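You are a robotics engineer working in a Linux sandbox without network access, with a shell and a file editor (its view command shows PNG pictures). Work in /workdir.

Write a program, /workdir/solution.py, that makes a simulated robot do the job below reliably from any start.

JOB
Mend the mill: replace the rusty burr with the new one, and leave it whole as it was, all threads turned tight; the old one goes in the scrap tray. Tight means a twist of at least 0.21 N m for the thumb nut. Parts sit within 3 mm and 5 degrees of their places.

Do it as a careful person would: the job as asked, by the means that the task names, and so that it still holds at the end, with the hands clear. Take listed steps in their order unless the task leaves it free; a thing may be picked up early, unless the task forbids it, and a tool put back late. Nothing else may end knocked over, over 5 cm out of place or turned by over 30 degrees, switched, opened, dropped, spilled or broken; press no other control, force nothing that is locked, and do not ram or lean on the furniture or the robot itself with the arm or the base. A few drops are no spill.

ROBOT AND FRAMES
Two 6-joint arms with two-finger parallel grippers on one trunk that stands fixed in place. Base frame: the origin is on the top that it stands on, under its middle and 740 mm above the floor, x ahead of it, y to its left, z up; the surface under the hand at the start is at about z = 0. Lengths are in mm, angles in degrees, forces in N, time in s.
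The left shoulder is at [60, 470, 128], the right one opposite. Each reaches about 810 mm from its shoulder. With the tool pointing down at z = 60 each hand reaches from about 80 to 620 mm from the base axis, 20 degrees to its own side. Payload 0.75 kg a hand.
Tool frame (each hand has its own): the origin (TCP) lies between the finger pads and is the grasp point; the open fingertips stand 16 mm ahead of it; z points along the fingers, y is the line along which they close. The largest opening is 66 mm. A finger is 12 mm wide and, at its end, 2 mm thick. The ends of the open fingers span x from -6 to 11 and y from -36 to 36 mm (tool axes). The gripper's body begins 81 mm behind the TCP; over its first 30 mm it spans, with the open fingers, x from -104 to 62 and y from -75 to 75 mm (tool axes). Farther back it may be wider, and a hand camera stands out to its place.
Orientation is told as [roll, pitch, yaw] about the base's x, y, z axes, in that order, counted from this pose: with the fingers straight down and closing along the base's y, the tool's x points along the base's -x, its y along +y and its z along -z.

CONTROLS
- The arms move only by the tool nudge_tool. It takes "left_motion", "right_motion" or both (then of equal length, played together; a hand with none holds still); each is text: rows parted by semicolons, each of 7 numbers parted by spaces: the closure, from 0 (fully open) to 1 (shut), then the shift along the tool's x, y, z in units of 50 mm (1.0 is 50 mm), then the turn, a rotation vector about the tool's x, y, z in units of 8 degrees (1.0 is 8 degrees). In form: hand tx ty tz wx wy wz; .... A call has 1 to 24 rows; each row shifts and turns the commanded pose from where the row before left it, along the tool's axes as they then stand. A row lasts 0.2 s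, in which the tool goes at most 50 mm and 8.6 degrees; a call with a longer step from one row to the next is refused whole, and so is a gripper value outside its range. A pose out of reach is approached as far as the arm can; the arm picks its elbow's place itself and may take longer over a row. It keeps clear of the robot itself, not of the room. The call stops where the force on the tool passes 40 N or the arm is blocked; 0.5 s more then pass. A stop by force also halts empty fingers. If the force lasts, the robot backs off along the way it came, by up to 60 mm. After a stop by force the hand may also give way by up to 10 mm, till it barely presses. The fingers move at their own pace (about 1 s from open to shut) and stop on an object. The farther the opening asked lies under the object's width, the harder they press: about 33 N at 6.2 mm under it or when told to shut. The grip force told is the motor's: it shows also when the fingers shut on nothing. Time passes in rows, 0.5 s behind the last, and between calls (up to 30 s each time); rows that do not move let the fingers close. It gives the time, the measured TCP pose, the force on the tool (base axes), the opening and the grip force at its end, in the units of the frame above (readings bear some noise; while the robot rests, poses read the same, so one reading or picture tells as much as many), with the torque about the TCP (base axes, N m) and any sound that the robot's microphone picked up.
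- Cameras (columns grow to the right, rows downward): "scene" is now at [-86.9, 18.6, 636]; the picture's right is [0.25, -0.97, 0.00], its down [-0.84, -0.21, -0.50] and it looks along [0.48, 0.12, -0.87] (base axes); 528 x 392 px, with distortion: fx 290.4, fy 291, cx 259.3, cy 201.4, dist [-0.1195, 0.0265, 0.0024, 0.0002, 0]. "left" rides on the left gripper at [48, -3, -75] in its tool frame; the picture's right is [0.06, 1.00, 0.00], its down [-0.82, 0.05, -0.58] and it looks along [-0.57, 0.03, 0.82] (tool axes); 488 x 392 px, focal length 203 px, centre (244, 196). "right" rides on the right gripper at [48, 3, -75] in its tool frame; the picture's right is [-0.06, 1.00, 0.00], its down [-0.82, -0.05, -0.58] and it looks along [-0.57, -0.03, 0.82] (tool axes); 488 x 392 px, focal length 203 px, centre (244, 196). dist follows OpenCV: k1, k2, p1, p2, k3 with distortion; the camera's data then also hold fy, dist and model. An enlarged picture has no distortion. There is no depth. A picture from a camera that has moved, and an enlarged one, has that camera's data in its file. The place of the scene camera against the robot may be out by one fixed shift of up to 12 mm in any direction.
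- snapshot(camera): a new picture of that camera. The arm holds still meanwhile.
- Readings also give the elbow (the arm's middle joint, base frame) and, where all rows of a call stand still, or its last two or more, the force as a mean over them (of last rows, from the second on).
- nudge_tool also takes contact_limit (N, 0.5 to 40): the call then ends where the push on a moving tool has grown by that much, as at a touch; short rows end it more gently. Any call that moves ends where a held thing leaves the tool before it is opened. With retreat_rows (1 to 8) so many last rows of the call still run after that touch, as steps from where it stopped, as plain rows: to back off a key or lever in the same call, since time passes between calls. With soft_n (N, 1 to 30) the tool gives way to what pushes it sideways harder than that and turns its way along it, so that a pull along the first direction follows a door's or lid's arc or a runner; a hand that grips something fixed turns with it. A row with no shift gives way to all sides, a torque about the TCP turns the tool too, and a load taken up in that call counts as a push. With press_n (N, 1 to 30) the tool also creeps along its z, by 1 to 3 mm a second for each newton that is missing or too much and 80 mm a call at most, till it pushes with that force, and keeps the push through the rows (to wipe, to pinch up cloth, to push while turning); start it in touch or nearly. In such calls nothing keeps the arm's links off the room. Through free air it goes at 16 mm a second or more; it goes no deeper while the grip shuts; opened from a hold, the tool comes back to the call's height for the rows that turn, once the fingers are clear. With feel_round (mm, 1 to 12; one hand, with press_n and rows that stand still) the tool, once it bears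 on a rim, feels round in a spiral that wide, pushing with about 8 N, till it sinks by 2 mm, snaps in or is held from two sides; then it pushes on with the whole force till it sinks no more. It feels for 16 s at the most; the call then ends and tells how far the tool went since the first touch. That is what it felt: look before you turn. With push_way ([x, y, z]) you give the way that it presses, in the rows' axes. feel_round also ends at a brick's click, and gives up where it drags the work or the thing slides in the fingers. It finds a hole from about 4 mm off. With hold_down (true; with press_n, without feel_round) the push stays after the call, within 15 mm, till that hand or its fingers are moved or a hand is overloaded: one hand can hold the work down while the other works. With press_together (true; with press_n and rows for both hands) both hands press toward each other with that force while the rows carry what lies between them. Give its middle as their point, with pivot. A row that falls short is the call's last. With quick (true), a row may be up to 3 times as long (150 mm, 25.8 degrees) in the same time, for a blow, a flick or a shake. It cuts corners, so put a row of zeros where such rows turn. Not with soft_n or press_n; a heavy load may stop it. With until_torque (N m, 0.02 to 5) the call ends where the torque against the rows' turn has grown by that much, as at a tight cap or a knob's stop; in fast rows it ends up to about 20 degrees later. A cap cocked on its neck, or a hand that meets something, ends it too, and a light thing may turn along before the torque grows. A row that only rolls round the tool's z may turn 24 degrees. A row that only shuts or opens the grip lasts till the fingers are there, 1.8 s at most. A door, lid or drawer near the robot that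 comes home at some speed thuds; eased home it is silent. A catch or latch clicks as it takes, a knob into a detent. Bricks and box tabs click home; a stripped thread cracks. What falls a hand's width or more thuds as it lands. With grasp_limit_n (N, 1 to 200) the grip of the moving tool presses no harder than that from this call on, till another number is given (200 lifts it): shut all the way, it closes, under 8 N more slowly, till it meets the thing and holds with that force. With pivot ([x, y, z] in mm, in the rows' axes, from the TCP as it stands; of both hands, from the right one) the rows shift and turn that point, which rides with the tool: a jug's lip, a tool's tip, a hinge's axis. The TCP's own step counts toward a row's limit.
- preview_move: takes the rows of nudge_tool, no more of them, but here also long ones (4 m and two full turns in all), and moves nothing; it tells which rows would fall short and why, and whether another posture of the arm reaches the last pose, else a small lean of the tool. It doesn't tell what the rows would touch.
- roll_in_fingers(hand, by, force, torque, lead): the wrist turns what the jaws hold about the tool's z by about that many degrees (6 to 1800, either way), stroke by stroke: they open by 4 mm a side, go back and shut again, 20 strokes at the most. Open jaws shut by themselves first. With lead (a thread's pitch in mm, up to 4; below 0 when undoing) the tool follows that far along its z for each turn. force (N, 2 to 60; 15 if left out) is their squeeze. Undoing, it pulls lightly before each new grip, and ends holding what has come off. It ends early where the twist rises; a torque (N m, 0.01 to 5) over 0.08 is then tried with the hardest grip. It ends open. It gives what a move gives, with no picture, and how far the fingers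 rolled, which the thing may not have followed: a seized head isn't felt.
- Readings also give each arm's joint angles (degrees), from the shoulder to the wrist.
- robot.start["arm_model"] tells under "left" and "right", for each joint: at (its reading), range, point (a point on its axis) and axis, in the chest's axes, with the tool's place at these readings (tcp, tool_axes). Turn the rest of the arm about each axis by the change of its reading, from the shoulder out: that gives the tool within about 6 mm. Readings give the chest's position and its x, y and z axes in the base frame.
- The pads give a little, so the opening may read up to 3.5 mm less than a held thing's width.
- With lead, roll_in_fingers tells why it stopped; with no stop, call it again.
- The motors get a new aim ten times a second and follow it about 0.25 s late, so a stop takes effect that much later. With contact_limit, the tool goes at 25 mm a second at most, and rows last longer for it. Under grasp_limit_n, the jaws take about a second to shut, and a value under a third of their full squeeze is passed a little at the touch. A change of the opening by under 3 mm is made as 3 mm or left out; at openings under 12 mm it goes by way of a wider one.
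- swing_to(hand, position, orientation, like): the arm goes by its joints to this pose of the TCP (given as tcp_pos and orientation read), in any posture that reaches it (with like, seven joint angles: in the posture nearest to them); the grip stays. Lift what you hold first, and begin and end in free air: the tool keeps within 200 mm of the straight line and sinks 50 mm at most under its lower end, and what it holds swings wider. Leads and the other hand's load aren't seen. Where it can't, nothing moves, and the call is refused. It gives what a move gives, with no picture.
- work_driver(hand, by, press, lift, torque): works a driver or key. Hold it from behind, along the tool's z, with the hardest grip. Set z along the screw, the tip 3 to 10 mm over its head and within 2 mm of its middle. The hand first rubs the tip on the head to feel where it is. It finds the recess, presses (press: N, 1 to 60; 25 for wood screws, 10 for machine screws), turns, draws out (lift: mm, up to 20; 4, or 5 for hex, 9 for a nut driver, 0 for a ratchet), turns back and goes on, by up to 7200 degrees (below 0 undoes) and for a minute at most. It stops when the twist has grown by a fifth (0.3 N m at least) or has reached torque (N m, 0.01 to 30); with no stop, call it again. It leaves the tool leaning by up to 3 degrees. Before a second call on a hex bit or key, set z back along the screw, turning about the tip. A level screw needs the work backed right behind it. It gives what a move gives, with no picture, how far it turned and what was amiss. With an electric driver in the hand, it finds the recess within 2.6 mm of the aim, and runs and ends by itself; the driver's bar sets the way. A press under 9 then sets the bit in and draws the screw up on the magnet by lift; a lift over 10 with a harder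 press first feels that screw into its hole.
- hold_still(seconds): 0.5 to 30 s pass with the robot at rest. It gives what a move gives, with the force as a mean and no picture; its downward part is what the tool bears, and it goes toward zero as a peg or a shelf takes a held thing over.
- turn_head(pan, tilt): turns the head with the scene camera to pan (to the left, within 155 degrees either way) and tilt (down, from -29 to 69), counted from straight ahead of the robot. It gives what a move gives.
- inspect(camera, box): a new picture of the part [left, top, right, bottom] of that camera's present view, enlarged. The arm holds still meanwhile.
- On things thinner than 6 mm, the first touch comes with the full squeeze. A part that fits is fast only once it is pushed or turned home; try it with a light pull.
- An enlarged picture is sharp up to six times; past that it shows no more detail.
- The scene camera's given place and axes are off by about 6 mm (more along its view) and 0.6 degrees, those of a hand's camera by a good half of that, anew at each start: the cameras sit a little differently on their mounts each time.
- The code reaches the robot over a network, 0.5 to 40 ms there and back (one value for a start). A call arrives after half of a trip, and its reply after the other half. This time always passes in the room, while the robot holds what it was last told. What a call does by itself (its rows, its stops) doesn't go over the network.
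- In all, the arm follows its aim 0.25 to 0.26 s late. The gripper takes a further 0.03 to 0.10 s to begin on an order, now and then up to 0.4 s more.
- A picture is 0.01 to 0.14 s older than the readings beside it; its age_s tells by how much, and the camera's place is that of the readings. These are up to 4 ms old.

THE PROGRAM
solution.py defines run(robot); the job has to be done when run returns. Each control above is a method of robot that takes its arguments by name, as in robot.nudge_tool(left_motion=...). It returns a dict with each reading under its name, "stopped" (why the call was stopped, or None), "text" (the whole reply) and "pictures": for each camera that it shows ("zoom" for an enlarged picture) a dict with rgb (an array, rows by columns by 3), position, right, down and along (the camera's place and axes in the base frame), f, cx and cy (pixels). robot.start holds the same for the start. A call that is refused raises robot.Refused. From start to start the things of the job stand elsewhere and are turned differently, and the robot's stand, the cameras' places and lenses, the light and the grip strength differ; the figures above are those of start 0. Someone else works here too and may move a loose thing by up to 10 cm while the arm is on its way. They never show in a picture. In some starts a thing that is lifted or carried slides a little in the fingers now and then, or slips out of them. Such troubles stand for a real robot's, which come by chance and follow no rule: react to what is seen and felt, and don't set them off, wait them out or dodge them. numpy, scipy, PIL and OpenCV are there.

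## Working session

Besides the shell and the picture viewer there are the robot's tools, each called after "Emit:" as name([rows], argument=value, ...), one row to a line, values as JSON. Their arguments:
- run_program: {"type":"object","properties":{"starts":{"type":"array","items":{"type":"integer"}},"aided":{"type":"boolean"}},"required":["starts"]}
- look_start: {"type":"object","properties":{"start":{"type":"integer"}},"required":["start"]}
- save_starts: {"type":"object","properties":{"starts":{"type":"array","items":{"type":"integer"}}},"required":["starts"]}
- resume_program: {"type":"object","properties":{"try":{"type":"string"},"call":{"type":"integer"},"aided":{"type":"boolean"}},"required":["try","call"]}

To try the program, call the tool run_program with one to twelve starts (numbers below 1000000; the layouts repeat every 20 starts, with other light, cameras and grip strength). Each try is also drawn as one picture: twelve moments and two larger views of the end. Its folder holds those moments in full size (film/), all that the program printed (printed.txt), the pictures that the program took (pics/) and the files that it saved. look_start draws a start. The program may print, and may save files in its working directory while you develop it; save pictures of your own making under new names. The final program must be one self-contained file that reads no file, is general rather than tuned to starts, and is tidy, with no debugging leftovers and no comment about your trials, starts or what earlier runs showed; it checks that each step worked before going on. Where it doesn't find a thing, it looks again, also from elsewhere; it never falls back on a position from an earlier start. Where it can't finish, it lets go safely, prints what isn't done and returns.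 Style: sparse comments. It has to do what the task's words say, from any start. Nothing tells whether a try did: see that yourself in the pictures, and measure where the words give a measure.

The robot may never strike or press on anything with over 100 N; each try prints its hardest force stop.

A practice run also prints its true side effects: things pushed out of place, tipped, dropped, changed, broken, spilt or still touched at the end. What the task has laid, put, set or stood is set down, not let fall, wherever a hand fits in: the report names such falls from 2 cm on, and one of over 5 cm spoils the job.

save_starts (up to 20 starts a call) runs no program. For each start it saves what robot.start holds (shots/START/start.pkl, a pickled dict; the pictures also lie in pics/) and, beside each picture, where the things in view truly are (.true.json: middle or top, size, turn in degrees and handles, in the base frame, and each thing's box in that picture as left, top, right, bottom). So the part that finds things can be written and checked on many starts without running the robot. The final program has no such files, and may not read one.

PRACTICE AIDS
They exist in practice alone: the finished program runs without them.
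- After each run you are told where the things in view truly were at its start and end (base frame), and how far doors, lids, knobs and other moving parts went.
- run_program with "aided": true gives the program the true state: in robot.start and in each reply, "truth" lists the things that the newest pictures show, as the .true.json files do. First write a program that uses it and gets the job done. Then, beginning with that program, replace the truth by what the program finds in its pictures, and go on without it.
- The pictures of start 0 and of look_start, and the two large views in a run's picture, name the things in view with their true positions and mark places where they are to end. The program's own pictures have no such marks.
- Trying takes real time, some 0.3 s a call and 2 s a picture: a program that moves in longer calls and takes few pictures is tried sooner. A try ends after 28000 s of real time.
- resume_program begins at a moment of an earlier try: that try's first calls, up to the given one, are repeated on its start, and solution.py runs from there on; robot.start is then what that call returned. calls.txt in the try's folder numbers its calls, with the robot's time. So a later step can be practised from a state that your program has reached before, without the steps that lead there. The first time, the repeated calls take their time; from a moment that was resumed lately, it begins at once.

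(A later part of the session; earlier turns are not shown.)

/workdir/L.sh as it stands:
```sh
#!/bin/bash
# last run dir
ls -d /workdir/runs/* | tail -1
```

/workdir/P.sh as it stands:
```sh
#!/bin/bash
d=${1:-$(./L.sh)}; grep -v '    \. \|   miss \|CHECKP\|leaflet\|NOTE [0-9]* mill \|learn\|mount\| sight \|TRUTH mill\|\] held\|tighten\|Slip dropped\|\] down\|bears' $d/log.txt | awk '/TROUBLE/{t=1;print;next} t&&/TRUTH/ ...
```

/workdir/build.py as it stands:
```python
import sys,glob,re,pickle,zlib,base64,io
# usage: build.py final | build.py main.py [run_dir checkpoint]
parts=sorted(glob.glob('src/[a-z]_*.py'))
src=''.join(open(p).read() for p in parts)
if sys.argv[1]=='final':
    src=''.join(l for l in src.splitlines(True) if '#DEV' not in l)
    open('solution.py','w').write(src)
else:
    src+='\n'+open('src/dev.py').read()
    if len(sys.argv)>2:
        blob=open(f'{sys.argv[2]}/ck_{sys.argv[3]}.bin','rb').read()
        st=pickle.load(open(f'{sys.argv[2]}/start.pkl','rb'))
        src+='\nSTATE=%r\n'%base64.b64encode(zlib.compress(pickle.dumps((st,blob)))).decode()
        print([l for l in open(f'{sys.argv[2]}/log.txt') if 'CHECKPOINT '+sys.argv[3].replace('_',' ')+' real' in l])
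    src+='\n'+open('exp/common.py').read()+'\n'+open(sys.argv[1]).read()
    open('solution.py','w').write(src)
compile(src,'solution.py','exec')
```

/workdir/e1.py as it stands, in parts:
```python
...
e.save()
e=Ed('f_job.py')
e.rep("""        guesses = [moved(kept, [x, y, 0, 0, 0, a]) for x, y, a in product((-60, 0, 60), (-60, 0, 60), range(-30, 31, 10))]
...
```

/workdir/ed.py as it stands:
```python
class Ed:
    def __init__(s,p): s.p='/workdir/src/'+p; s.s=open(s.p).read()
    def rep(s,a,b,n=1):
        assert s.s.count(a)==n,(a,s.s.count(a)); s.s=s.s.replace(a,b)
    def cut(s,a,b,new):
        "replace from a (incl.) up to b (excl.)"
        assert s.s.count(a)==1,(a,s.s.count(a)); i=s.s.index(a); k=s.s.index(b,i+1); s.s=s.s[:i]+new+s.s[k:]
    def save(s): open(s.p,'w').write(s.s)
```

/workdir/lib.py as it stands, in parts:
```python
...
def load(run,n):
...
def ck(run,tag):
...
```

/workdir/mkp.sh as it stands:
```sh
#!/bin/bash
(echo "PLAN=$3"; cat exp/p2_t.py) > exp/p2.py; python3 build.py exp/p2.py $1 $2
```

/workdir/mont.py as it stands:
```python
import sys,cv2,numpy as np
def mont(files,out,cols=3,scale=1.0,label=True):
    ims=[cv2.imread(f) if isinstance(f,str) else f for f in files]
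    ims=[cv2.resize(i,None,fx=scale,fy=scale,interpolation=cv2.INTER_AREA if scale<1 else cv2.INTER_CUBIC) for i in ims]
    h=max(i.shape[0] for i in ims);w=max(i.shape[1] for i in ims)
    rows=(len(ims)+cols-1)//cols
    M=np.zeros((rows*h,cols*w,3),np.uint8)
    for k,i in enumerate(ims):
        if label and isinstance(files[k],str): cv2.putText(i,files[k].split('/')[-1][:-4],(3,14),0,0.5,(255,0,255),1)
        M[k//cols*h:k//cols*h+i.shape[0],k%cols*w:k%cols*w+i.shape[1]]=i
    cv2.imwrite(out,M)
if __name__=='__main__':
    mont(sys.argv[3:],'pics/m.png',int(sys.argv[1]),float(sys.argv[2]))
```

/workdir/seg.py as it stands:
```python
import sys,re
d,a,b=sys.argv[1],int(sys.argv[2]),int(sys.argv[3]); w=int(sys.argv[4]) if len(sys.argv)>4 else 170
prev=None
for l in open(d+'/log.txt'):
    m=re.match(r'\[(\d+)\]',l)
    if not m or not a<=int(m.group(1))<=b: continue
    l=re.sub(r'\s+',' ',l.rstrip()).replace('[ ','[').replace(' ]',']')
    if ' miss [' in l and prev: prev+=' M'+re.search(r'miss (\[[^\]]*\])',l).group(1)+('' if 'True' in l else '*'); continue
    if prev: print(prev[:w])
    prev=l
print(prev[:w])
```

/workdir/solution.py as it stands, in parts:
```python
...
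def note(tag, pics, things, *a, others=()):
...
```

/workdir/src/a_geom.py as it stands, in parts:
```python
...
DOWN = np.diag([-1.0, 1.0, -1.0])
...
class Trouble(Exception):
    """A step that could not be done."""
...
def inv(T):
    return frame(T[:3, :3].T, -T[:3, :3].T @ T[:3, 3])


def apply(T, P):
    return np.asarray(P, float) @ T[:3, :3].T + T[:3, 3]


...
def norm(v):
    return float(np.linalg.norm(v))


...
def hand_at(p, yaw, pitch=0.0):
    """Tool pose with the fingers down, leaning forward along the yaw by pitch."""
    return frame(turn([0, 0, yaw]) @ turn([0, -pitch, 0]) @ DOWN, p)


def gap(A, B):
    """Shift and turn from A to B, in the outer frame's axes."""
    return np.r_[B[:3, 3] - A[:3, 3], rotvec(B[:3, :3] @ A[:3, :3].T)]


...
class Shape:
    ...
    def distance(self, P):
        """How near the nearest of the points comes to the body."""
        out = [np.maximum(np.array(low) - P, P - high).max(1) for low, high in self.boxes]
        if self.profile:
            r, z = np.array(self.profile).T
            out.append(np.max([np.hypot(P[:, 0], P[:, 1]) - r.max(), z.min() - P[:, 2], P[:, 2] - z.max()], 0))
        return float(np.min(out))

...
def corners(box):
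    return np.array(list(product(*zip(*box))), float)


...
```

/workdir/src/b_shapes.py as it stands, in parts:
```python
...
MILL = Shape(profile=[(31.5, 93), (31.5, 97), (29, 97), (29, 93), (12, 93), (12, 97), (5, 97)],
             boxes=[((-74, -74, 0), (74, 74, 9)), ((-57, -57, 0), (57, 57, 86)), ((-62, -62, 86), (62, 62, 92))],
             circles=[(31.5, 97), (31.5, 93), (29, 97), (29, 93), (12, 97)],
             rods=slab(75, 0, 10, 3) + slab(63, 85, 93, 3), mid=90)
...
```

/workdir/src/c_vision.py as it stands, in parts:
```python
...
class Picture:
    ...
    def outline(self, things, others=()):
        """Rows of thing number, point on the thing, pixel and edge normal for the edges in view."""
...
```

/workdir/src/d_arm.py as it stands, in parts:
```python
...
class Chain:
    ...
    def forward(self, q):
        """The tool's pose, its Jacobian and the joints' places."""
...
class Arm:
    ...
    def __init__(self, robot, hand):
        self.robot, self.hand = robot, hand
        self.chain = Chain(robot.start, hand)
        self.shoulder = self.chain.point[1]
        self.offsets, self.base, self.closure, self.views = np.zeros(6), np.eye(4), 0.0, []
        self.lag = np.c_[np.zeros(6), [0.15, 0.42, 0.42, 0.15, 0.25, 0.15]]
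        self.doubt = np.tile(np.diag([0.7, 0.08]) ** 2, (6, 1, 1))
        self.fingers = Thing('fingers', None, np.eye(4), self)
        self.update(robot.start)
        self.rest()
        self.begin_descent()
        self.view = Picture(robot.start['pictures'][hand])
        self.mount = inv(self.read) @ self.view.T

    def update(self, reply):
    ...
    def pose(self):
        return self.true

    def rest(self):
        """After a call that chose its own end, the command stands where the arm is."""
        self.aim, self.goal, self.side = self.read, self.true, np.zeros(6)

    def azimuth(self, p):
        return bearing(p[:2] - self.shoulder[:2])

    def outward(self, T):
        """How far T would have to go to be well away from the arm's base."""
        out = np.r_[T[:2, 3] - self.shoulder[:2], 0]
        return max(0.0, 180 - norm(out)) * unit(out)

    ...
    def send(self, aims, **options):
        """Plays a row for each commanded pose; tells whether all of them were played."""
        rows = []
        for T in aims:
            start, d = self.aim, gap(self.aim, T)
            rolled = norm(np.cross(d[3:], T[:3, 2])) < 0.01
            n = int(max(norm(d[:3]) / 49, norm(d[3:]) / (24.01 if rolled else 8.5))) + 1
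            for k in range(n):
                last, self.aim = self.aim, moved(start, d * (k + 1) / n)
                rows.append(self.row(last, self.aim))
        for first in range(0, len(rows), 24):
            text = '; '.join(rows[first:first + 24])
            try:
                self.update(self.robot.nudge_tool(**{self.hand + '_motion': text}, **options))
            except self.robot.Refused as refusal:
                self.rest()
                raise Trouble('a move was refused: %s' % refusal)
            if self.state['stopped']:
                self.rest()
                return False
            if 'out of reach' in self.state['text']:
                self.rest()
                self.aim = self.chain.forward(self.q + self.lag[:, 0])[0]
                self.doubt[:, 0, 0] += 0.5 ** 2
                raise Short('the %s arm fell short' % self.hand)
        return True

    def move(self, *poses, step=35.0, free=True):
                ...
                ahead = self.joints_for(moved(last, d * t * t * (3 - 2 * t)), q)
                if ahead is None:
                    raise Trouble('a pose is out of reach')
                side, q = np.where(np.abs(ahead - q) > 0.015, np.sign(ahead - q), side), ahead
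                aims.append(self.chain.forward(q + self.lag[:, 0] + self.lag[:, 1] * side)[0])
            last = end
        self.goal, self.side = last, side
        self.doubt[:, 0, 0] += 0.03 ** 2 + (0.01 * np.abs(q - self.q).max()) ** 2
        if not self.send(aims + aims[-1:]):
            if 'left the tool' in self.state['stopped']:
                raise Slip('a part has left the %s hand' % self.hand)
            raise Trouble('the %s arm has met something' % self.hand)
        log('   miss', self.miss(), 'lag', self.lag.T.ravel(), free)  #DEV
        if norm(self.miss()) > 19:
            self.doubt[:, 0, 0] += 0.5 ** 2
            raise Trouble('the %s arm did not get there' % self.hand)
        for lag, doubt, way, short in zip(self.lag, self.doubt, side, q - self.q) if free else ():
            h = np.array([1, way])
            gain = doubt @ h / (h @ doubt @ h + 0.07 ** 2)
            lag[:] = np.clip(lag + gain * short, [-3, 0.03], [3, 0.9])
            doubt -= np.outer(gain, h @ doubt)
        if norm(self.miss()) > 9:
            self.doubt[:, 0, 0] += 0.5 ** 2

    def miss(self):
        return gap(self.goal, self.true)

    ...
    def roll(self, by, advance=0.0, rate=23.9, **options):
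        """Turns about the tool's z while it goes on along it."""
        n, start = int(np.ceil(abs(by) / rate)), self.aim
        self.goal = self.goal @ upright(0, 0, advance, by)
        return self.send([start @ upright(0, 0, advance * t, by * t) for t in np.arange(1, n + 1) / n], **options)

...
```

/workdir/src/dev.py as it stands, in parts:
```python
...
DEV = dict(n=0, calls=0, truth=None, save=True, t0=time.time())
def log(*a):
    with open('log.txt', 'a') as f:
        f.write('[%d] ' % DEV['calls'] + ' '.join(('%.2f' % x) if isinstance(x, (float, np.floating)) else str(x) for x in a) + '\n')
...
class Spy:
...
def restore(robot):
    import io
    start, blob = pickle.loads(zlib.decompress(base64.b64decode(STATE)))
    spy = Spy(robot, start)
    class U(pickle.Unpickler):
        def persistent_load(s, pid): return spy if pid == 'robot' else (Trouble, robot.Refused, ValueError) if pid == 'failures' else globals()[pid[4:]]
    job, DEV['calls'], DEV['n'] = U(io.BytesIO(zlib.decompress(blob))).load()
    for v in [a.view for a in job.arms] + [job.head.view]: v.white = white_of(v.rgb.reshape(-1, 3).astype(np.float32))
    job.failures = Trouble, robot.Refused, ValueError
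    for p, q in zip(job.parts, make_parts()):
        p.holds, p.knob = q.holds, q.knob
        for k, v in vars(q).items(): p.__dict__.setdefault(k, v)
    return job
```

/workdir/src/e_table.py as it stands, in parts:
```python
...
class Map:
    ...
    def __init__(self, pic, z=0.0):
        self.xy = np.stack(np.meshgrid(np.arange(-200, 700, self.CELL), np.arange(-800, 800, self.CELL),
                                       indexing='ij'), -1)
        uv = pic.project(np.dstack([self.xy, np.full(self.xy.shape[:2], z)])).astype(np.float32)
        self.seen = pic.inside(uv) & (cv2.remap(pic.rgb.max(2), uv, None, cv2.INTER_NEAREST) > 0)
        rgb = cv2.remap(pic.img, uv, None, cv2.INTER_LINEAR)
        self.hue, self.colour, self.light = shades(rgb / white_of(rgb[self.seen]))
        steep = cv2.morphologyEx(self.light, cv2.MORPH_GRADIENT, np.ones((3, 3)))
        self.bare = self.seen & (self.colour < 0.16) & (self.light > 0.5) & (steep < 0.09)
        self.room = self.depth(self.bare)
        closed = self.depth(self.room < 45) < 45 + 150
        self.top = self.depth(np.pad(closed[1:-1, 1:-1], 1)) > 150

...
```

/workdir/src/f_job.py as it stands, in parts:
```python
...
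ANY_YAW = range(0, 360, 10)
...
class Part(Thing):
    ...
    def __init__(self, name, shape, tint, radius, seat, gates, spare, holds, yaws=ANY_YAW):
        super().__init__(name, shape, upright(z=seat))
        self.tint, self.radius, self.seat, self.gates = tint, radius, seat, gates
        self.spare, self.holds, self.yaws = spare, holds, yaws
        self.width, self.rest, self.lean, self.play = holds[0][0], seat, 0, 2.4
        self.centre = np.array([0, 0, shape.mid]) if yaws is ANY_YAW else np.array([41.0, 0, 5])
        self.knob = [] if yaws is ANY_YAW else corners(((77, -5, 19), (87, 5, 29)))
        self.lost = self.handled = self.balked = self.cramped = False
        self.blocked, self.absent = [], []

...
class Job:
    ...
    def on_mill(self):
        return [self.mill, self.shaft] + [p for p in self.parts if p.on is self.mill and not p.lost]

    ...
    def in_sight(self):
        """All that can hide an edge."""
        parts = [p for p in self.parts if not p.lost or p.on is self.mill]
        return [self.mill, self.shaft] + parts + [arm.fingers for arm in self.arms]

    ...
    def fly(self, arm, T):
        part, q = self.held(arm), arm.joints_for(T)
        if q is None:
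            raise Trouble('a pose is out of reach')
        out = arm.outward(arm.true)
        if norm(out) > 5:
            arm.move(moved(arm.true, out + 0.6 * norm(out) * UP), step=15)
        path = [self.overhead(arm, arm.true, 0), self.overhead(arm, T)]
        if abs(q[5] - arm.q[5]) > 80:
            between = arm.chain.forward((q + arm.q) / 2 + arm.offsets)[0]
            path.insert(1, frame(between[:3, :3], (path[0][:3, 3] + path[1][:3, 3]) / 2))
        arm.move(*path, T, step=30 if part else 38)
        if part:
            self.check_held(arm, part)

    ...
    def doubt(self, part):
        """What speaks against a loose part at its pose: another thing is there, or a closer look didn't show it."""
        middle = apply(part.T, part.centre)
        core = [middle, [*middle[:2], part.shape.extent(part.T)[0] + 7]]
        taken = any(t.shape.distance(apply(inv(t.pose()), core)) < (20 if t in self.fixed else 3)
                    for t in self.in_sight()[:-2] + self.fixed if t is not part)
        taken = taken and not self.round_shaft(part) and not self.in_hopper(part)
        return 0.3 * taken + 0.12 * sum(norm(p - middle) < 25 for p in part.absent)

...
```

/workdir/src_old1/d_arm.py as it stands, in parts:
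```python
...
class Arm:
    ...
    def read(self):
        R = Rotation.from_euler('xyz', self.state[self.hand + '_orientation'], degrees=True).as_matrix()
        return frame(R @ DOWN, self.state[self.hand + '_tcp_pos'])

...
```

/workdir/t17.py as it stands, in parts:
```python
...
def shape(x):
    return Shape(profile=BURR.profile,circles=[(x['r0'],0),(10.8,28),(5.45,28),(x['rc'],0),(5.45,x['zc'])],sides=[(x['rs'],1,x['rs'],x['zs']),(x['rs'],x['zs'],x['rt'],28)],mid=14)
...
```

```bash
cd /workdir && cat exp/main.py; cat > exp/sw.py <<'E'
def run(robot):
    j=Job(Spy(robot)); a=j.arms[1]; r=j.robot
    def tour(tag):
        for p,yaw in (([300,-300,250],20),([100,-200,250],70),([380,-500,250],0),([290,-470,300],0)):
            try: j.fly(a,hand_at(p,yaw))
            except Trouble as t: print(t)
            print(tag,a.miss().round(1))
    tour('plain')
    def sync():
        want=a.chain.forward(a.q+a.lag[:,0])[0]
        o=Rotation.from_matrix(want[:3,:3]@DOWN.T).as_euler('xyz',degrees=True)
        b=a.read.copy(); t=a.state['time_s']
        a.update(r.swing_to(hand='right',position=want[:3,3].tolist(),orientation=o.tolist(),like=a.state['right_joint angles']))
        a.rest(); a.aim=want
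        print('sync moved',gap(b,a.read).round(2),a.state['time_s']-t,[l for l in a.state['text'].split('\n') if not l.startswith(('left_','right_','chest','head','time'))])
    sync(); tour('synced')
    try: a.roll(230)
    except Trouble as t: print(t,[l for l in a.state['text'].split('\n') if 'reach' in l])
    print(a.q); a.roll(-150); print(a.q)
    tour('short')
    sync(); tour('synced')
E
python3 build.py exp/sw.py
```

```text
_run=run
def run(robot):
    if 'STATE' in globals():
        j=restore(robot); j.mend(); j.finish()
    else: _run(Spy(robot))
```

Emit:
run_program(starts=[0])

```text
start 0: the program ran to its end; ended at 62 s after 20 calls; force stops 0; side effects: none; picture: runs/075_start0/film.png
truly, at the start (base frame, mm): coffee mill middle [216.0, 131.0, 99.0], turned -82.0 degrees; new burr middle [223.0, 348.0, 23.0], turned 4.0 degrees; ring burr middle [216.0, 131.0, 110.0], turned -82.0 degrees; bean hopper middle [216.0, 131.0, 145.0], turned -82.0 degrees; mill crank middle [222.0, 89.0, 196.0], turned -82.0 degrees; thumb nut middle [216.0, 131.0, 196.0], turned -82.0 degrees; rusty burr middle [216.0, 131.0, 111.0], turned -82.0 degrees; mill scrap top [301.0, -48.0, 4.0], turned -77.0 degrees; small yellow t-shirt middle [298.0, -461.0, 32.0], its own corners (two of the hem, then the upper outer ends) [[219.0, -465.0, 1.0], [291.0, -457.0, 1.0], [347.0, -559.0, 1.0], [243.0, -384.0, 1.0]], the middle of its top edge [382.0, -484.0, 5.0], 21% lying open; spare part board middle [252.0, 314.0, 5.0], turned -102.0 degrees; coffee mill leaflet middle [548.0, 131.0, 133.0], turned -95.0 degrees
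truly, at the end (base frame, mm): coffee mill middle [216.0, 131.0, 99.0], turned -82.0 degrees; new burr middle [223.0, 348.0, 23.0], turned 4.0 degrees; ring burr middle [216.0, 131.0, 110.0], turned -82.0 degrees; bean hopper middle [216.0, 131.0, 145.0], turned -82.0 degrees; mill crank middle [222.0, 89.0, 196.0], turned -82.0 degrees; thumb nut middle [216.0, 131.0, 196.0], turned -82.0 degrees; rusty burr middle [216.0, 131.0, 111.0], turned -82.0 degrees; mill scrap top [301.0, -48.0, 4.0], turned -77.0 degrees; small yellow t-shirt middle [298.0, -461.0, 32.0], its own corners (two of the hem, then the upper outer ends) [[219.0, -465.0, 1.0], [291.0, -457.0, 1.0], [347.0, -559.0, 1.0], [243.0, -384.0, 1.0]], the middle of its top edge [382.0, -484.0, 5.0], 21% lying open; spare part board middle [252.0, 314.0, 5.0], turned -102.0 degrees; coffee mill leaflet middle [548.0, 131.0, 133.0], turned -95.0 degrees
plain [ 2.  -1.  -3.7 -0.4 -0.1 -0.2]
plain [-2.8 -2.4 -0.9 -0.8 -0.2  0.2]
plain [ 1.  -1.9  3.   0.8 -0.8 -0.1]
plain [-1.7 -1.4 -1.  -0.  -0.2 -0.1]
sync moved [ 0.2  0.8 -0.8  0.   0.4  0. ] 0.6999999999999993 []
synced [-0.1  2.5 -3.1 -0.5  0.6 -0.2]
synced [ 0.3 -0.4 -0.  -0.1  0.1  0.4]
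synced [-1.1  1.7 -0.5 -0.1  0.4  0.1]
synced [ 0.7 -0.3  0.3  0.  -0.  -0.1]
the right arm fell short ['right hand out of reach, approached as far as the arm can: row 8 (row 8: joint 6 at its end (1 is at the shoulder); short by 0.0 mm and 9.0 degrees)']
[  0.06 -22.89  98.83   0.12 103.92 175.05]
[ -0.14 -22.94  98.89   0.07 103.95  25.54]
short [-0.7 -0.6 -1.1  0.2 -0.  -0.2]
short [ 1.   2.2  2.9  0.1 -0.  -0.3]
short [-4.4 -1.6 -2.8 -0.2  0.7 -0.1]
short [-0.   1.1 -0.2  0.3 -0.2  0. ]
sync moved [ 0.2  0.7  0.2  0.  -0.1  0.4] 0.6999999999999957 []
synced [ 2.5  2.9  1.6  0.  -0.4  0.5]
synced [0.6 0.3 0.4 0.2 0.  0.2]
synced [-1.5 -0.2 -0.4  0.   0.1 -0.1]
synced [ 2.9 -0.2  1.   0.2 -0.  -0.1]
```

```bash
cd /workdir && cat > /tmp/e.py <<'E'
from ed import Ed
e=Ed('d_arm.py')
e.rep("""        self.offsets, self.base, self.closure, self.views = np.zeros(6), np.eye(4), 0.0, []
""","""        self.offsets, self.base, self.closure, self.views, self.adrift = np.zeros(6), np.eye(4), 0.0, [], False
""")
e.rep("""    def azimuth(self, p):
""","""    def anchor(self):
        \"\"\"Makes the commanded pose known again after a move that went wrong, by a swing to where the tool is.\"\"\"
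        here, read = self.read, lambda name: list(self.state['%s_%s' % (self.hand, name)])
        try:
            self.update(self.robot.swing_to(hand=self.hand, position=read('tcp_pos'), orientation=read('orientation'),
                                            like=read('joint angles')))
        except self.robot.Refused:
            return
        log('anchor', gap(here, self.read))  #DEV
        self.rest()
        self.aim, self.adrift, self.lag[:, 0] = here, False, 0
        self.doubt[:, 0, 0] += 0.5 ** 2

    def azimuth(self, p):
""")
e.rep("""        if not self.send(aims + aims[-1:]):
""","""        adrift, self.adrift = self.adrift, True
        if not self.send(aims + aims[-1:]):
""")
e.rep("""            self.doubt[:, 0, 0] += 0.5 ** 2
            raise Trouble('the %s arm did not get there' % self.hand)
""","""            raise Trouble('the %s arm did not get there' % self.hand)
        self.adrift = adrift
""")
e.save()
e=Ed('f_job.py')
e.rep("""        out = arm.outward(arm.true)
        if norm(out) > 5:""","""        if arm.adrift:
            arm.anchor()
        out = arm.outward(arm.true)
        if norm(out) > 5:""")
e.rep("""        if abs(q[5] - arm.q[5]) > 80:
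""","""        if abs(q[5] - arm.q[5]) > 80 or norm(gap(arm.true, T)[3:]) > 100:
""")
e.save()
e=Ed('dev.py')
e.rep("""    job.failures = Trouble, robot.Refused, ValueError
""","""    job.failures = Trouble, robot.Refused, ValueError
    for a in job.arms: a.__dict__.setdefault('adrift', False)
""")
e.save()
E
python3 /tmp/e.py; sed -n '/def move/,/def miss/p' src/d_arm.py | tail -24
```

```text
                    raise Trouble('a pose is out of reach')
                side, q = np.where(np.abs(ahead - q) > 0.015, np.sign(ahead - q), side), ahead
                aims.append(self.chain.forward(q + self.lag[:, 0] + self.lag[:, 1] * side)[0])
            last = end
        self.goal, self.side = last, side
        self.doubt[:, 0, 0] += 0.03 ** 2 + (0.01 * np.abs(q - self.q).max()) ** 2
        adrift, self.adrift = self.adrift, True
        if not self.send(aims + aims[-1:]):
            if 'left the tool' in self.state['stopped']:
                raise Slip('a part has left the %s hand' % self.hand)
            raise Trouble('the %s arm has met something' % self.hand)
        log('   miss', self.miss(), 'lag', self.lag.T.ravel(), free)  #DEV
        if norm(self.miss()) > 19:
            raise Trouble('the %s arm did not get there' % self.hand)
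        self.adrift = adrift
        for lag, doubt, way, short in zip(self.lag, self.doubt, side, q - self.q) if free else ():
            h = np.array([1, way])
            gain = doubt @ h / (h @ doubt @ h + 0.07 ** 2)
            lag[:] = np.clip(lag + gain * short, [-3, 0.03], [3, 0.9])
            doubt -= np.outer(gain, h @ doubt)
        if norm(self.miss()) > 9:
            self.doubt[:, 0, 0] += 0.5 ** 2

    def miss(self):
```

```bash
cd /workdir && cat > t37.py <<'E'
from lib import *
for n in (29,31,34,37,38,56,58,59,63,33,41,77):
    r=load(74,n); T=r['poses']['crank']; M=r['poses']['mill']; pic=r['P'][-1]
    j=ck(74,'step164'); j.mill.T=M; j.crank.T=T; j.crank.on=None; j.crank.lost=True
    kn=apply(inv(M)@T,j.crank.knob)
    S=pic.outline([j.crank],j.in_sight()[:-2]); K=pic.outline(j.on_mill())
    d=np.linalg.norm(S[:,None,4:6]-K[None,:,4:6],axis=2).min(1) if len(K) else np.full(len(S),99.)
    px=pic.f/norm(T[:3,3]-pic.T[:3,3])
    print(n,'knob dist',round(MILL.distance(kn),1),'mid',round(MILL.distance(apply(inv(M)@T,[[41,0,5]])),1),'explained',[(d<k*px).mean().round(2) for k in (2,4)],'px/mm %.1f'%px,'shows %.2f'%(len(S)/len(pic.outline([j.crank]))))
E
python3 t37.py
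```

```text
29 knob dist 5.6 mid 12.7 explained [np.float64(0.08), np.float64(0.15)] px/mm 1.2 shows 1.00
31 knob dist 5.3 mid 12.7 explained [np.float64(0.08), np.float64(0.14)] px/mm 1.2 shows 1.00
34 knob dist -0.1 mid 8.3 explained [np.float64(0.04), np.float64(0.34)] px/mm 1.2 shows 0.99
37 knob dist -1.6 mid 6.5 explained [np.float64(0.27), np.float64(0.39)] px/mm 1.2 shows 0.98
38 knob dist -5.8 mid 3.9 explained [np.float64(0.34), np.float64(0.38)] px/mm 1.2 shows 0.82
56 knob dist 0.6 mid 11.1 explained [np.float64(0.23), np.float64(0.34)] px/mm 1.2 shows 1.00
58 knob dist 0.7 mid 10.9 explained [np.float64(0.24), np.float64(0.3)] px/mm 1.2 shows 1.00
59 knob dist -2.2 mid 5.7 explained [np.float64(0.25), np.float64(0.35)] px/mm 1.2 shows 0.94
63 knob dist -1.3 mid 8.4 explained [np.float64(0.22), np.float64(0.26)] px/mm 1.2 shows 0.96
33 knob dist 122.7 mid 172.0 explained [np.float64(0.0), np.float64(0.0)] px/mm 1.1 shows 1.00
41 knob dist 125.4 mid 174.7 explained [np.float64(0.0), np.float64(0.0)] px/mm 1.1 shows 1.00
77 knob dist 169.7 mid 133.8 explained [np.float64(0.0), np.float64(0.0)] px/mm 1.2 shows 1.00
```

```bash
cd /workdir && cat > /tmp/e.py <<'E'
from ed import Ed
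e=Ed('f_job.py')
e.rep("""        self.knob = [] if yaws is ANY_YAW else corners(((77, -5, 19), (87, 5, 29)))
""","""        self.knob = np.zeros((0, 3)) if yaws is ANY_YAW else corners(((77, -5, 19), (87, 5, 29)))
""")
e.rep("""        taken = any(t.shape.distance(apply(inv(t.pose()), core)) < (20 if t in self.fixed else 3)
                    for t in self.in_sight()[:-2] + self.fixed if t is not part)
""","""        tests = [(t, [*core, *apply(part.T, part.knob)], 3) for t in self.in_sight()[:-2] if t is not part]
        tests += [(t, core, 20) for t in self.fixed]
        taken = any(t.shape.distance(apply(inv(t.pose()), points)) < room for t, points, room in tests)
""")
e.save()
E
python3 /tmp/e.py; ./mkp.sh runs/074_start1514 step213 "[('crank',25,200,210,15,-40),('crank',6,0,202,5,0),('crank',30,300,212,15,60),('crank',40,180,205,10,10)]"
```

```text
['[213] CHECKPOINT step213 real 561\n']
```

Emit:
resume_program(try="074_start1514", call=213, aided=true)

```text
start 1514: the program ran to its end; ended at 1625 s after 579 calls; force stops 0; side effects: mill crank was dropped, not set down; picture: runs/076_start1514/film.png
truly, at the start (base frame, mm): coffee mill middle [204.0, -19.0, 99.0], turned -122.0 degrees; new burr middle [258.0, 172.0, 23.0], turned 141.0 degrees; ring burr middle [204.0, -19.0, 110.0], turned -122.0 degrees; bean hopper middle [204.0, -19.0, 145.0], turned -122.0 degrees; mill crank middle [182.0, -55.0, 196.0], turned -122.0 degrees; thumb nut middle [204.0, -19.0, 196.0], turned -122.0 degrees; rusty burr middle [204.0, -19.0, 111.0], turned -122.0 degrees; mill scrap top [279.0, -213.0, 4.0], turned -83.0 degrees; scrap tray middle [279.0, -213.0, 12.0], turned -83.0 degrees; coffee mill leaflet middle [516.0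, -20.0, 133.0], turned -70.0 degrees; spare part board middle [260.0, 197.0, 5.0], turned -114.0 degrees
truly, at the end (base frame, mm): coffee mill middle [204.0, -19.0, 99.0], turned -122.0 degrees; new burr middle [258.0, 172.0, 23.0], turned 141.0 degrees; ring burr middle [204.0, -19.0, 110.0], turned -122.0 degrees; bean hopper middle [204.0, -19.0, 145.0], turned -122.0 degrees; mill crank middle [101.0, -206.0, 18.0], turned 79.0 degrees; thumb nut middle [11.0, -132.0, 8.0], turned 17.0 degrees; rusty burr middle [204.0, -19.0, 111.0], turned -122.0 degrees; mill scrap top [279.0, -213.0, 4.0], turned -83.0 degrees; small yellow t-shirt middle [298.0, -611.0, 32.0], its own corners (two of the hem, then the upper outer ends) [[219.0, -615.0, 1.0], [291.0, -607.0, 1.0], [347.0, -709.0, 1.0], [244.0, -534.0, 1.0]], the middle of its top edge [382.0, -633.0, 5.0], 21% lying open; spare part board middle [260.0, 197.0, 5.0], turned -114.0 degrees; scrap tray middle [279.0, -213.0, 12.0], turned -83.0 degrees
dropped 3
the crank is not where it was
the crank was not found
the crank is not where it was
the crank needs another grip
the right arm fell short
dropped 2
the crank needs another grip
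the right arm fell short
dropped 0
Not done: the new burr is not in its place; the ring burr is not in its place; the hopper is not in its place; the crank is not in its place; the thumb nut is not in its place; the thumb nut is not tight; the rusty burr is not seen in the scrap tray
```

```bash
cd /workdir; ./P.sh runs/076_start1514 120 | grep -v "TRUTH \(rusty\|new\|ring\|nut\|hopper\)" | head -110
```

```text
[223] DROPPED crank 25 200 210 15 -40
[223] TRUTH crank [-78.0, -129.0, 14.0] 73.00 72
[229] 48 inspect crank 0.45 0.32 [-1.23 0.61 198.53 -2.3 0.58 15.65] False
[229] TRUTH crank [-78.0, -129.0, 14.0] 73.00 72
[232] 50 recognise crank 0.49 [211.02 -37.65 233.12] 118.46 
   (1 low)
[239] 54 recognise crank 0.51 [273.11 95.75 148.98] 110.04 
[244] 56 recognise crank 0.54 [102.58 -16.95 13.47] 69.18 
   (2 low)
[247] 59 recognise crank 0.51 [100.23 -20.91 13.1] 69.79 
[250] 60 recognise crank 0.49 [100.59 -19.64 14.22] 69.92 
   (4 low)
[257] 65 recognise crank 0.46 [247.81 -253.43 3.11] 11.42 
   (8 low)
[272] 74 recognise crank 0.46 [242.6 -235.71 1.36] 0.95 
   (4 low)
[281] 79 recognise crank 0.52 [591.43 352. 15.81] 70.14 
[282] 80 recognise crank 0.58 [582.64 275.72 11.23] 48.90 
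[303] 87 locate crank 0.12 [574.89 279.74 11.92] 53.60
   (1 low)
[303] TROUBLE Awkward the crank is not where it was crank
   (2 low)
[310] 92 recognise crank 0.47 [107.36 -17.51 13.8] 72.11 
   (4 low)
[319] 97 recognise crank 0.45 [244.37 -245.97 1.83] 5.65 
   (1 low)
[321] 99 recognise crank 0.46 [246.26 -253.88 3.4] 12.90 
   (4 low)
[330] 104 recognise crank 0.45 [218.63 -175.11 12.81] 61.75 
   (7 low)
[344] 112 recognise crank 0.51 [662.76 273.7 3.13] 4.67 
   (1 low)
[346] 114 recognise crank 0.55 [832.33 496.81 13.34] 79.65 
   (3 low)
[354] 118 recognise crank 0.51 [622.46 262.4 14.11] 81.15 
[355] 119 recognise crank 0.54 [977.21 719.89 14.01] 77.23 
   (2 low)
[360] 122 recognise crank 0.50 [-183.5 297.85 -0.35] 5.34 
   (6 low)
[374] 129 recognise crank 0.54 [-60.78 -164.9 11.17] 69.12 
   (10 low)
[395] TROUBLE Trouble the crank was not found None
[396] anchor [-0.2 0.2 -6.3 0.69 0.14 -0.]
   (8 low)
[414] 149 recognise crank 0.56 [231.89 -245.48 13.71] 65.55 
[415] 150 recognise crank 0.46 [244.64 -254.44 3.] 3.86 
[418] 151 locate crank 0.42 [246.64 -243.47 12.45] 68.34
   (1 low)
[418] TROUBLE Awkward the crank is not where it was crank
[423] 154 recognise crank 0.45 [223.68 -182.9 13.06] 64.77 
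   (10 low)
[440] 165 recognise crank 0.52 [100.93 -16.82 12.35] 67.40 
   (3 low)
[446] 169 recognise crank 0.83 [-65.18 -176.02 13.94] 72.10 
[451] 170 locate crank 0.80 [-60.34 -168.1 9.53] 74.02
[451] TROUBLE Awkward the crank needs another grip crank
[453] TROUBLE Short the right arm fell short crank
[456] 171 locate crank 0.78 [-59.91 -167.89 8.47] 71.86
[460] TRUTH crank [-78.0, -129.0, 14.0] 73.00 72
[462] anchor [0.5 -0.6 -1.1 -0.29 -0.22 0.04]
[475] TRUTH crank [93.0, -217.0, 14.0] 79.00 72
[481] 173 recognise crank 0.74 [111.36 -263.24 11.77] 73.14 
[486] 174 locate crank 0.83 [116.01 -255.5 9.78] 73.03
[489] 175 locate crank 0.84 [115.86 -255.46 10.28] 73.25
[492] TRUTH crank [93.0, -218.0, 14.0] 80.00 72
[508] TRUTH crank [368.0, -391.0, 18.0] -83.00 0
[512] 176 locate crank 0.82 [377.19 -337.87 1.42] 0.09
[516] TRUTH crank [367.0, -391.0, 18.0] -83.00 0
[517] RESULT ok crank 15
[527] DROPPED crank 6 0 202 5 0
[527] TRUTH crank [26.0, -323.0, 14.0] 2.00 72
[534] 179 inspect crank 0.44 0.30 [-1.14 1.06 198.39 -2.25 0.52 15.61] False
[534] TRUTH crank [26.0, -323.0, 14.0] 2.00 72
[537] 181 recognise crank 0.47 [210.76 -36.84 231.04] 118.76 
   (1 low)
[544] 185 recognise crank 0.46 [174.07 40.72 154.77] 90.28 
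   (2 low)
[551] 189 recognise crank 0.47 [217.18 -174.13 13.21] 62.68 
   (1 low)
[555] 191 recognise crank 0.47 [152.6 54.05 15.96] 72.81 
[556] 192 recognise crank 0.71 [-8.47 -290.64 13.99] 75.17 
[562] 193 locate crank 0.68 [-1.63 -300.01 10.21] 72.43
[564] TROUBLE Awkward the crank needs another grip crank
[576] 194 locate crank 0.71 [-2. -299.63 9.87] 72.06
[582] TRUTH crank [26.0, -323.0, 14.0] 2.00 72
[595] TRUTH crank [366.0, -394.0, 14.0] -80.00 72
   (4 low)
[606] 200 recognise crank 0.46 [241.36 -241.96 1.91] 10.58 
   (1 low)
[608] 202 recognise crank 0.51 [227.69 -236.84 12.79] 65.61 
[611] 203 recognise crank 0.78 [393.76 -346.95 13.95] 71.82 
[614] 204 locate crank 0.80 [390.79 -337.84 10.56] 72.24
[617] 205 locate crank 0.79 [391.13 -337.96 10.44] 72.44
[620] touch crank 1.50 [-8.4 -0.9 16.6] [-1.25 -2.18 -0.17 0.26 0.06 -0.67]
[623] TRUTH crank [367.0, -393.0, 14.0] -81.00 72
[636] TRUTH crank [373.0, -394.0, 18.0] -119.00 0
[640] 206 locate crank 0.81 [407.27 -346.01 1.27] 0.30
[643] TRUTH crank [372.0, -394.0, 18.0] -118.00 0
[644] RESULT ok crank 9
[652] TROUBLE Short the right arm fell short crank
[654] anchor [0.2 0.5 -2.9 -0.31 0.03 0.01]
[668] TRUTH crank [373.0, -390.0, 18.0] 20.00 0
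[671] 208 locate crank 0.84 [347.55 -393.96 1.04] 0.70
[677] TRUTH crank [373.0, -390.0, 18.0] 19.00 0
[678] RESULT ok crank 1
[687] DROPPED crank 40 180 205 10 10
[687] TRUTH crank [52.0, -186.0, 14.0] 119.00 72
[694] 211 inspect crank 0.43 0.31 [-0.26 0.31 198.51 -0.89 1.24 8.92] False
[694] TRUTH crank [52.0, -186.0, 14.0] 119.00 72
   (5 low)
```

```bash
cd /workdir && grep "out of reach, appro" runs/076_start1514/log.txt | cut -c1-300; python3 seg.py runs/076_start1514 643 656 130 | cut -c1-130; python3 seg.py runs/076_start1514 447 454 130 | cut -c1-130
```

```text
[453]    . r 939.30 [ -69.75 -131.39  232.79] [  5.   15.1 112.3] F [-3.8 10.5  2.7] tw 0.00 w 28.10 0.10 right hand out of reach, approached as far as the arm can: row 2 (row 2: the arm would meet the robot's body; short by 4.0 mm and 5.0 degrees)
[652]    . r 1320.20 [215.82 -12.95 240.66] [  -2.8   -2.1 -114.7] F [ 4.6 14.5  4.2] tw 0.08 w 19.60 33.10 right hand out of reach, approached as far as the arm can: row 8 (row 8: joint 6 at its end (1 is at the shoulder); short by 4.0 mm and 3.0 degrees)
[643] . r 1290.20 [404.82 -349.56 17.16] [-3.9 -2.2 -121.6] F [2. 0.5 5.3] tw -0.02 w 19.60 33.10
[643] TRUTH crank [372.0, -394.0, 18.0] -118.00 0 mill [204.0, -19.0, 99.0]
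[644] . r 1292.00 [403.92 -349.8 46.85] [-4.1 -2.2 -121.4] F [0. 0.6 -4.9] tw -0.01 w 19.60 33.00 M[-0.9 -0.24 -0.31 0. 0.15 0.06]
[644] CHECKPOINT step644 real 1653
[644] RESULT ok crank 9
[645] . r 1297.50 [387.94 -319.75 248.] [-4.7 0.3 -89.7] F [5.7 2.8 0.] tw 0.02 w 19.60 32.10
[646] . r 1302.90 [322.43 -205.13 248.33] [1.1 4.5 30.6] F [-4.1 -4.7 -4.] tw 0.04 w 19.60 33.90
[647] . r 1308.20 [294.66 -153.21 248.56] [4.1 2.3 84.4] F [-3.3 -5.3 -4.9] tw -0.00 w 19.60 32.90
[648] . r 1313.60 [230.49 -38.57 247.76] [1.1 -4.3 -155.] F [-4.3 -9.9 -5.] tw -0.02 w 19.60 32.90
[649] . r 1317.10 [213.97 -8.26 247.58] [-1. -4.4 -123.6] F [-4.1 -11.3 -5.7] tw 0.03 w 19.60 33.20 M[1.85 2.09 -2.29 -0.21 0.24 0
[651] held crank 0.77 [-0.23 0.04 0.19 0.21 0.74 -0.16] at [4.16 0.04 16.05]
[651] NOTE 207 sight all 0.84 mil 0.70 sha 0.57 hop 0.88 [214.71 -10.89 0.64] [-0.6 -0.17 -122.4]
[652] . r 1320.20 [215.82 -12.95 240.66] [-2.8 -2.1 -114.7] F [4.6 14.5 4.2] tw 0.08 w 19.60 33.10 right hand out of reach, approa
[652] TROUBLE Short the right arm fell short crank
[652] TRUTH rusty burr [204.0, -19.0, 111.0] -122.00 0 mill [204.0, -19.0, 99.0]
[652] TRUTH new burr [258.0, 172.0, 23.0] 141.00 0 mill [204.0, -19.0, 99.0]
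[652] TRUTH ring burr [204.0, -19.0, 110.0] -122.00 0 mill [204.0, -19.0, 99.0]
[652] TRUTH hopper [204.0, -19.0, 145.0] -122.00 0 mill [204.0, -19.0, 99.0]
[652] TRUTH crank [189.0, -57.0, 240.0] -113.00 3 mill [204.0, -19.0, 99.0]
[652] TRUTH thumb nut [11.0, -132.0, 8.0] 17.00 0 mill [204.0, -19.0, 99.0]
[652] TRUTH mill [204.0, -19.0, 99.0] -122.00 0 mill [204.0, -19.0, 99.0]
[653] . r 1321.50 [215.81 -15.21 246.96] [-1.4 -3.9 -114.7] F [-4.2 -10.4 -7.2] tw -0.03 w 19.60 33.80 M[0.04 -2.83 6.11 0.73 -0.2
[653] CHECKPOINT step653 real 1706
[654] . r 1322.30 [216.01 -14.7 244.] [-1.3 -4.2 -114.7] F [-0.5 -0.2 0.5] tw -0.01 w 19.60 33.40
[654] anchor [0.2 0.5 -2.9 -0.31 0.03 0.01]
[655] . r 1327.80 [271.65 -167.59 237.97] [4.3 -2.4 152.7] F [4.9 7.4 2.8] tw 0.00 w 19.60 32.70
[656] . r 1333.10 [314.89 -293.16 242.03] [4.2 1.8 77.2] F [6.4 3.9 2.6] tw 0.03 w 19.60 33.10
[447] . r 924.10 [97.53 -278.79 266.34] [-4.8 21.4 77.1] F [-1.1 -3.9 -4.2] tw 0.01 w 43.00 0.00
[448] . r 929.70 [-105.69 -81.45 221.25] [5.2 33.1 164.2] F [-5.1 9. 3.] tw -0.01 w 43.00 0.00
[449] . r 931.60 [-103.73 -80.95 66.24] [5.6 40.6 164.2] F [0.9 -0.1 3.5] tw -0.03 w 43.00 0.10 M[0.04 -5.29 0.89 0.98 -1.97 0.59]
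[451] NOTE 170 locate crank 0.80 [-60.34 -168.1 9.53] 74.02
[451] TROUBLE Awkward the crank needs another grip crank
[451] TRUTH rusty burr [204.0, -19.0, 111.0] -122.00 0 mill [204.0, -19.0, 99.0]
[451] TRUTH new burr [258.0, 172.0, 23.0] 141.00 0 mill [204.0, -19.0, 99.0]
[451] TRUTH ring burr [204.0, -19.0, 110.0] -122.00 0 mill [204.0, -19.0, 99.0]
[451] TRUTH hopper [204.0, -19.0, 145.0] -122.00 0 mill [204.0, -19.0, 99.0]
[451] TRUTH crank [-78.0, -129.0, 14.0] 73.00 72 mill [204.0, -19.0, 99.0]
[451] TRUTH thumb nut [11.0, -132.0, 8.0] 17.00 0 mill [204.0, -19.0, 99.0]
[451] TRUTH mill [204.0, -19.0, 99.0] -122.00 0 mill [204.0, -19.0, 99.0]
[451] CHECKPOINT step451 real 1070
[452] . r 938.30 [-70.99 -128.95 232.88] [4.6 16. 114.9] F [-3.3 9.2 3.] tw 0.00 w 28.10 0.10
[453] . r 939.30 [-69.75 -131.39 232.79] [5. 15.1 112.3] F [-3.8 10.5 2.7] tw 0.00 w 28.10 0.10 right hand out of reach, approache
[453] TROUBLE Short the right arm fell short crank
[453] TRUTH rusty burr [204.0, -19.0, 111.0] -122.00 0 mill [204.0, -19.0, 99.0]
[453] TRUTH new burr [258.0, 172.0, 23.0] 141.00 0 mill [204.0, -19.0, 99.0]
[453] TRUTH ring burr [204.0, -19.0, 110.0] -122.00 0 mill [204.0, -19.0, 99.0]
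[453] TRUTH hopper [204.0, -19.0, 145.0] -122.00 0 mill [204.0, -19.0, 99.0]
[453] TRUTH crank [-78.0, -129.0, 14.0] 73.00 72 mill [204.0, -19.0, 99.0]
[453] TRUTH thumb nut [11.0, -132.0, 8.0] 17.00 0 mill [204.0, -19.0, 99.0]
[453] TRUTH mill [204.0, -19.0, 99.0] -122.00 0 mill [204.0, -19.0, 99.0]
[453] CHECKPOINT step453 real 1080
[454] . r 945.30 [-43.06 -165.22 79.09] [17. 7.9 70.9] F [0.4 -0.1 3.6] tw -0.03 w 28.10 0.00 M[2.25 -0.58 5.12 0.75 0.57 -0.72]
```

```bash
cd /workdir && sed -i 's/np.arange(-200, 700, self.CELL)/np.arange(-290, 700, self.CELL)/' src/e_table.py && python3 build.py final && python3 -m pyflakes solution.py 2>&1 | head; awk 'length>120' solution.py | wc -l; grep -c "DEV\|log(\|note(" solution.py; wc -l solution.py; python3 -c "
import ast,builtins
src=open('solution.py').read(); t=ast.parse(src); g={}
exec(compile(src,'s','exec'),g)
names={n.id for n in ast.walk(t) if isinstance(n,ast.Name) and isinstance(n.ctx,ast.Load)}
stored={n.id for n in ast.walk(t) if isinstance(n,ast.Name) and isinstance(n.ctx,ast.Store)}|{a.arg for n in ast.walk(t) if isinstance(n,ast.arguments) for a in n.args+n.kwonlyargs+[x for x in (n.vararg,n.kwarg) if x]}|{n.name for n in ast.walk(t) if isinstance(n,(ast.FunctionDef,ast.ExceptHandler))}
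print('undefined',names-stored-set(g)-set(dir(builtins)))
" ; cp solution.py final_v2.py; cp -r src src_old9
```

```text
python3.13: No module named pyflakes
0
0
1966 solution.py
undefined set()
```

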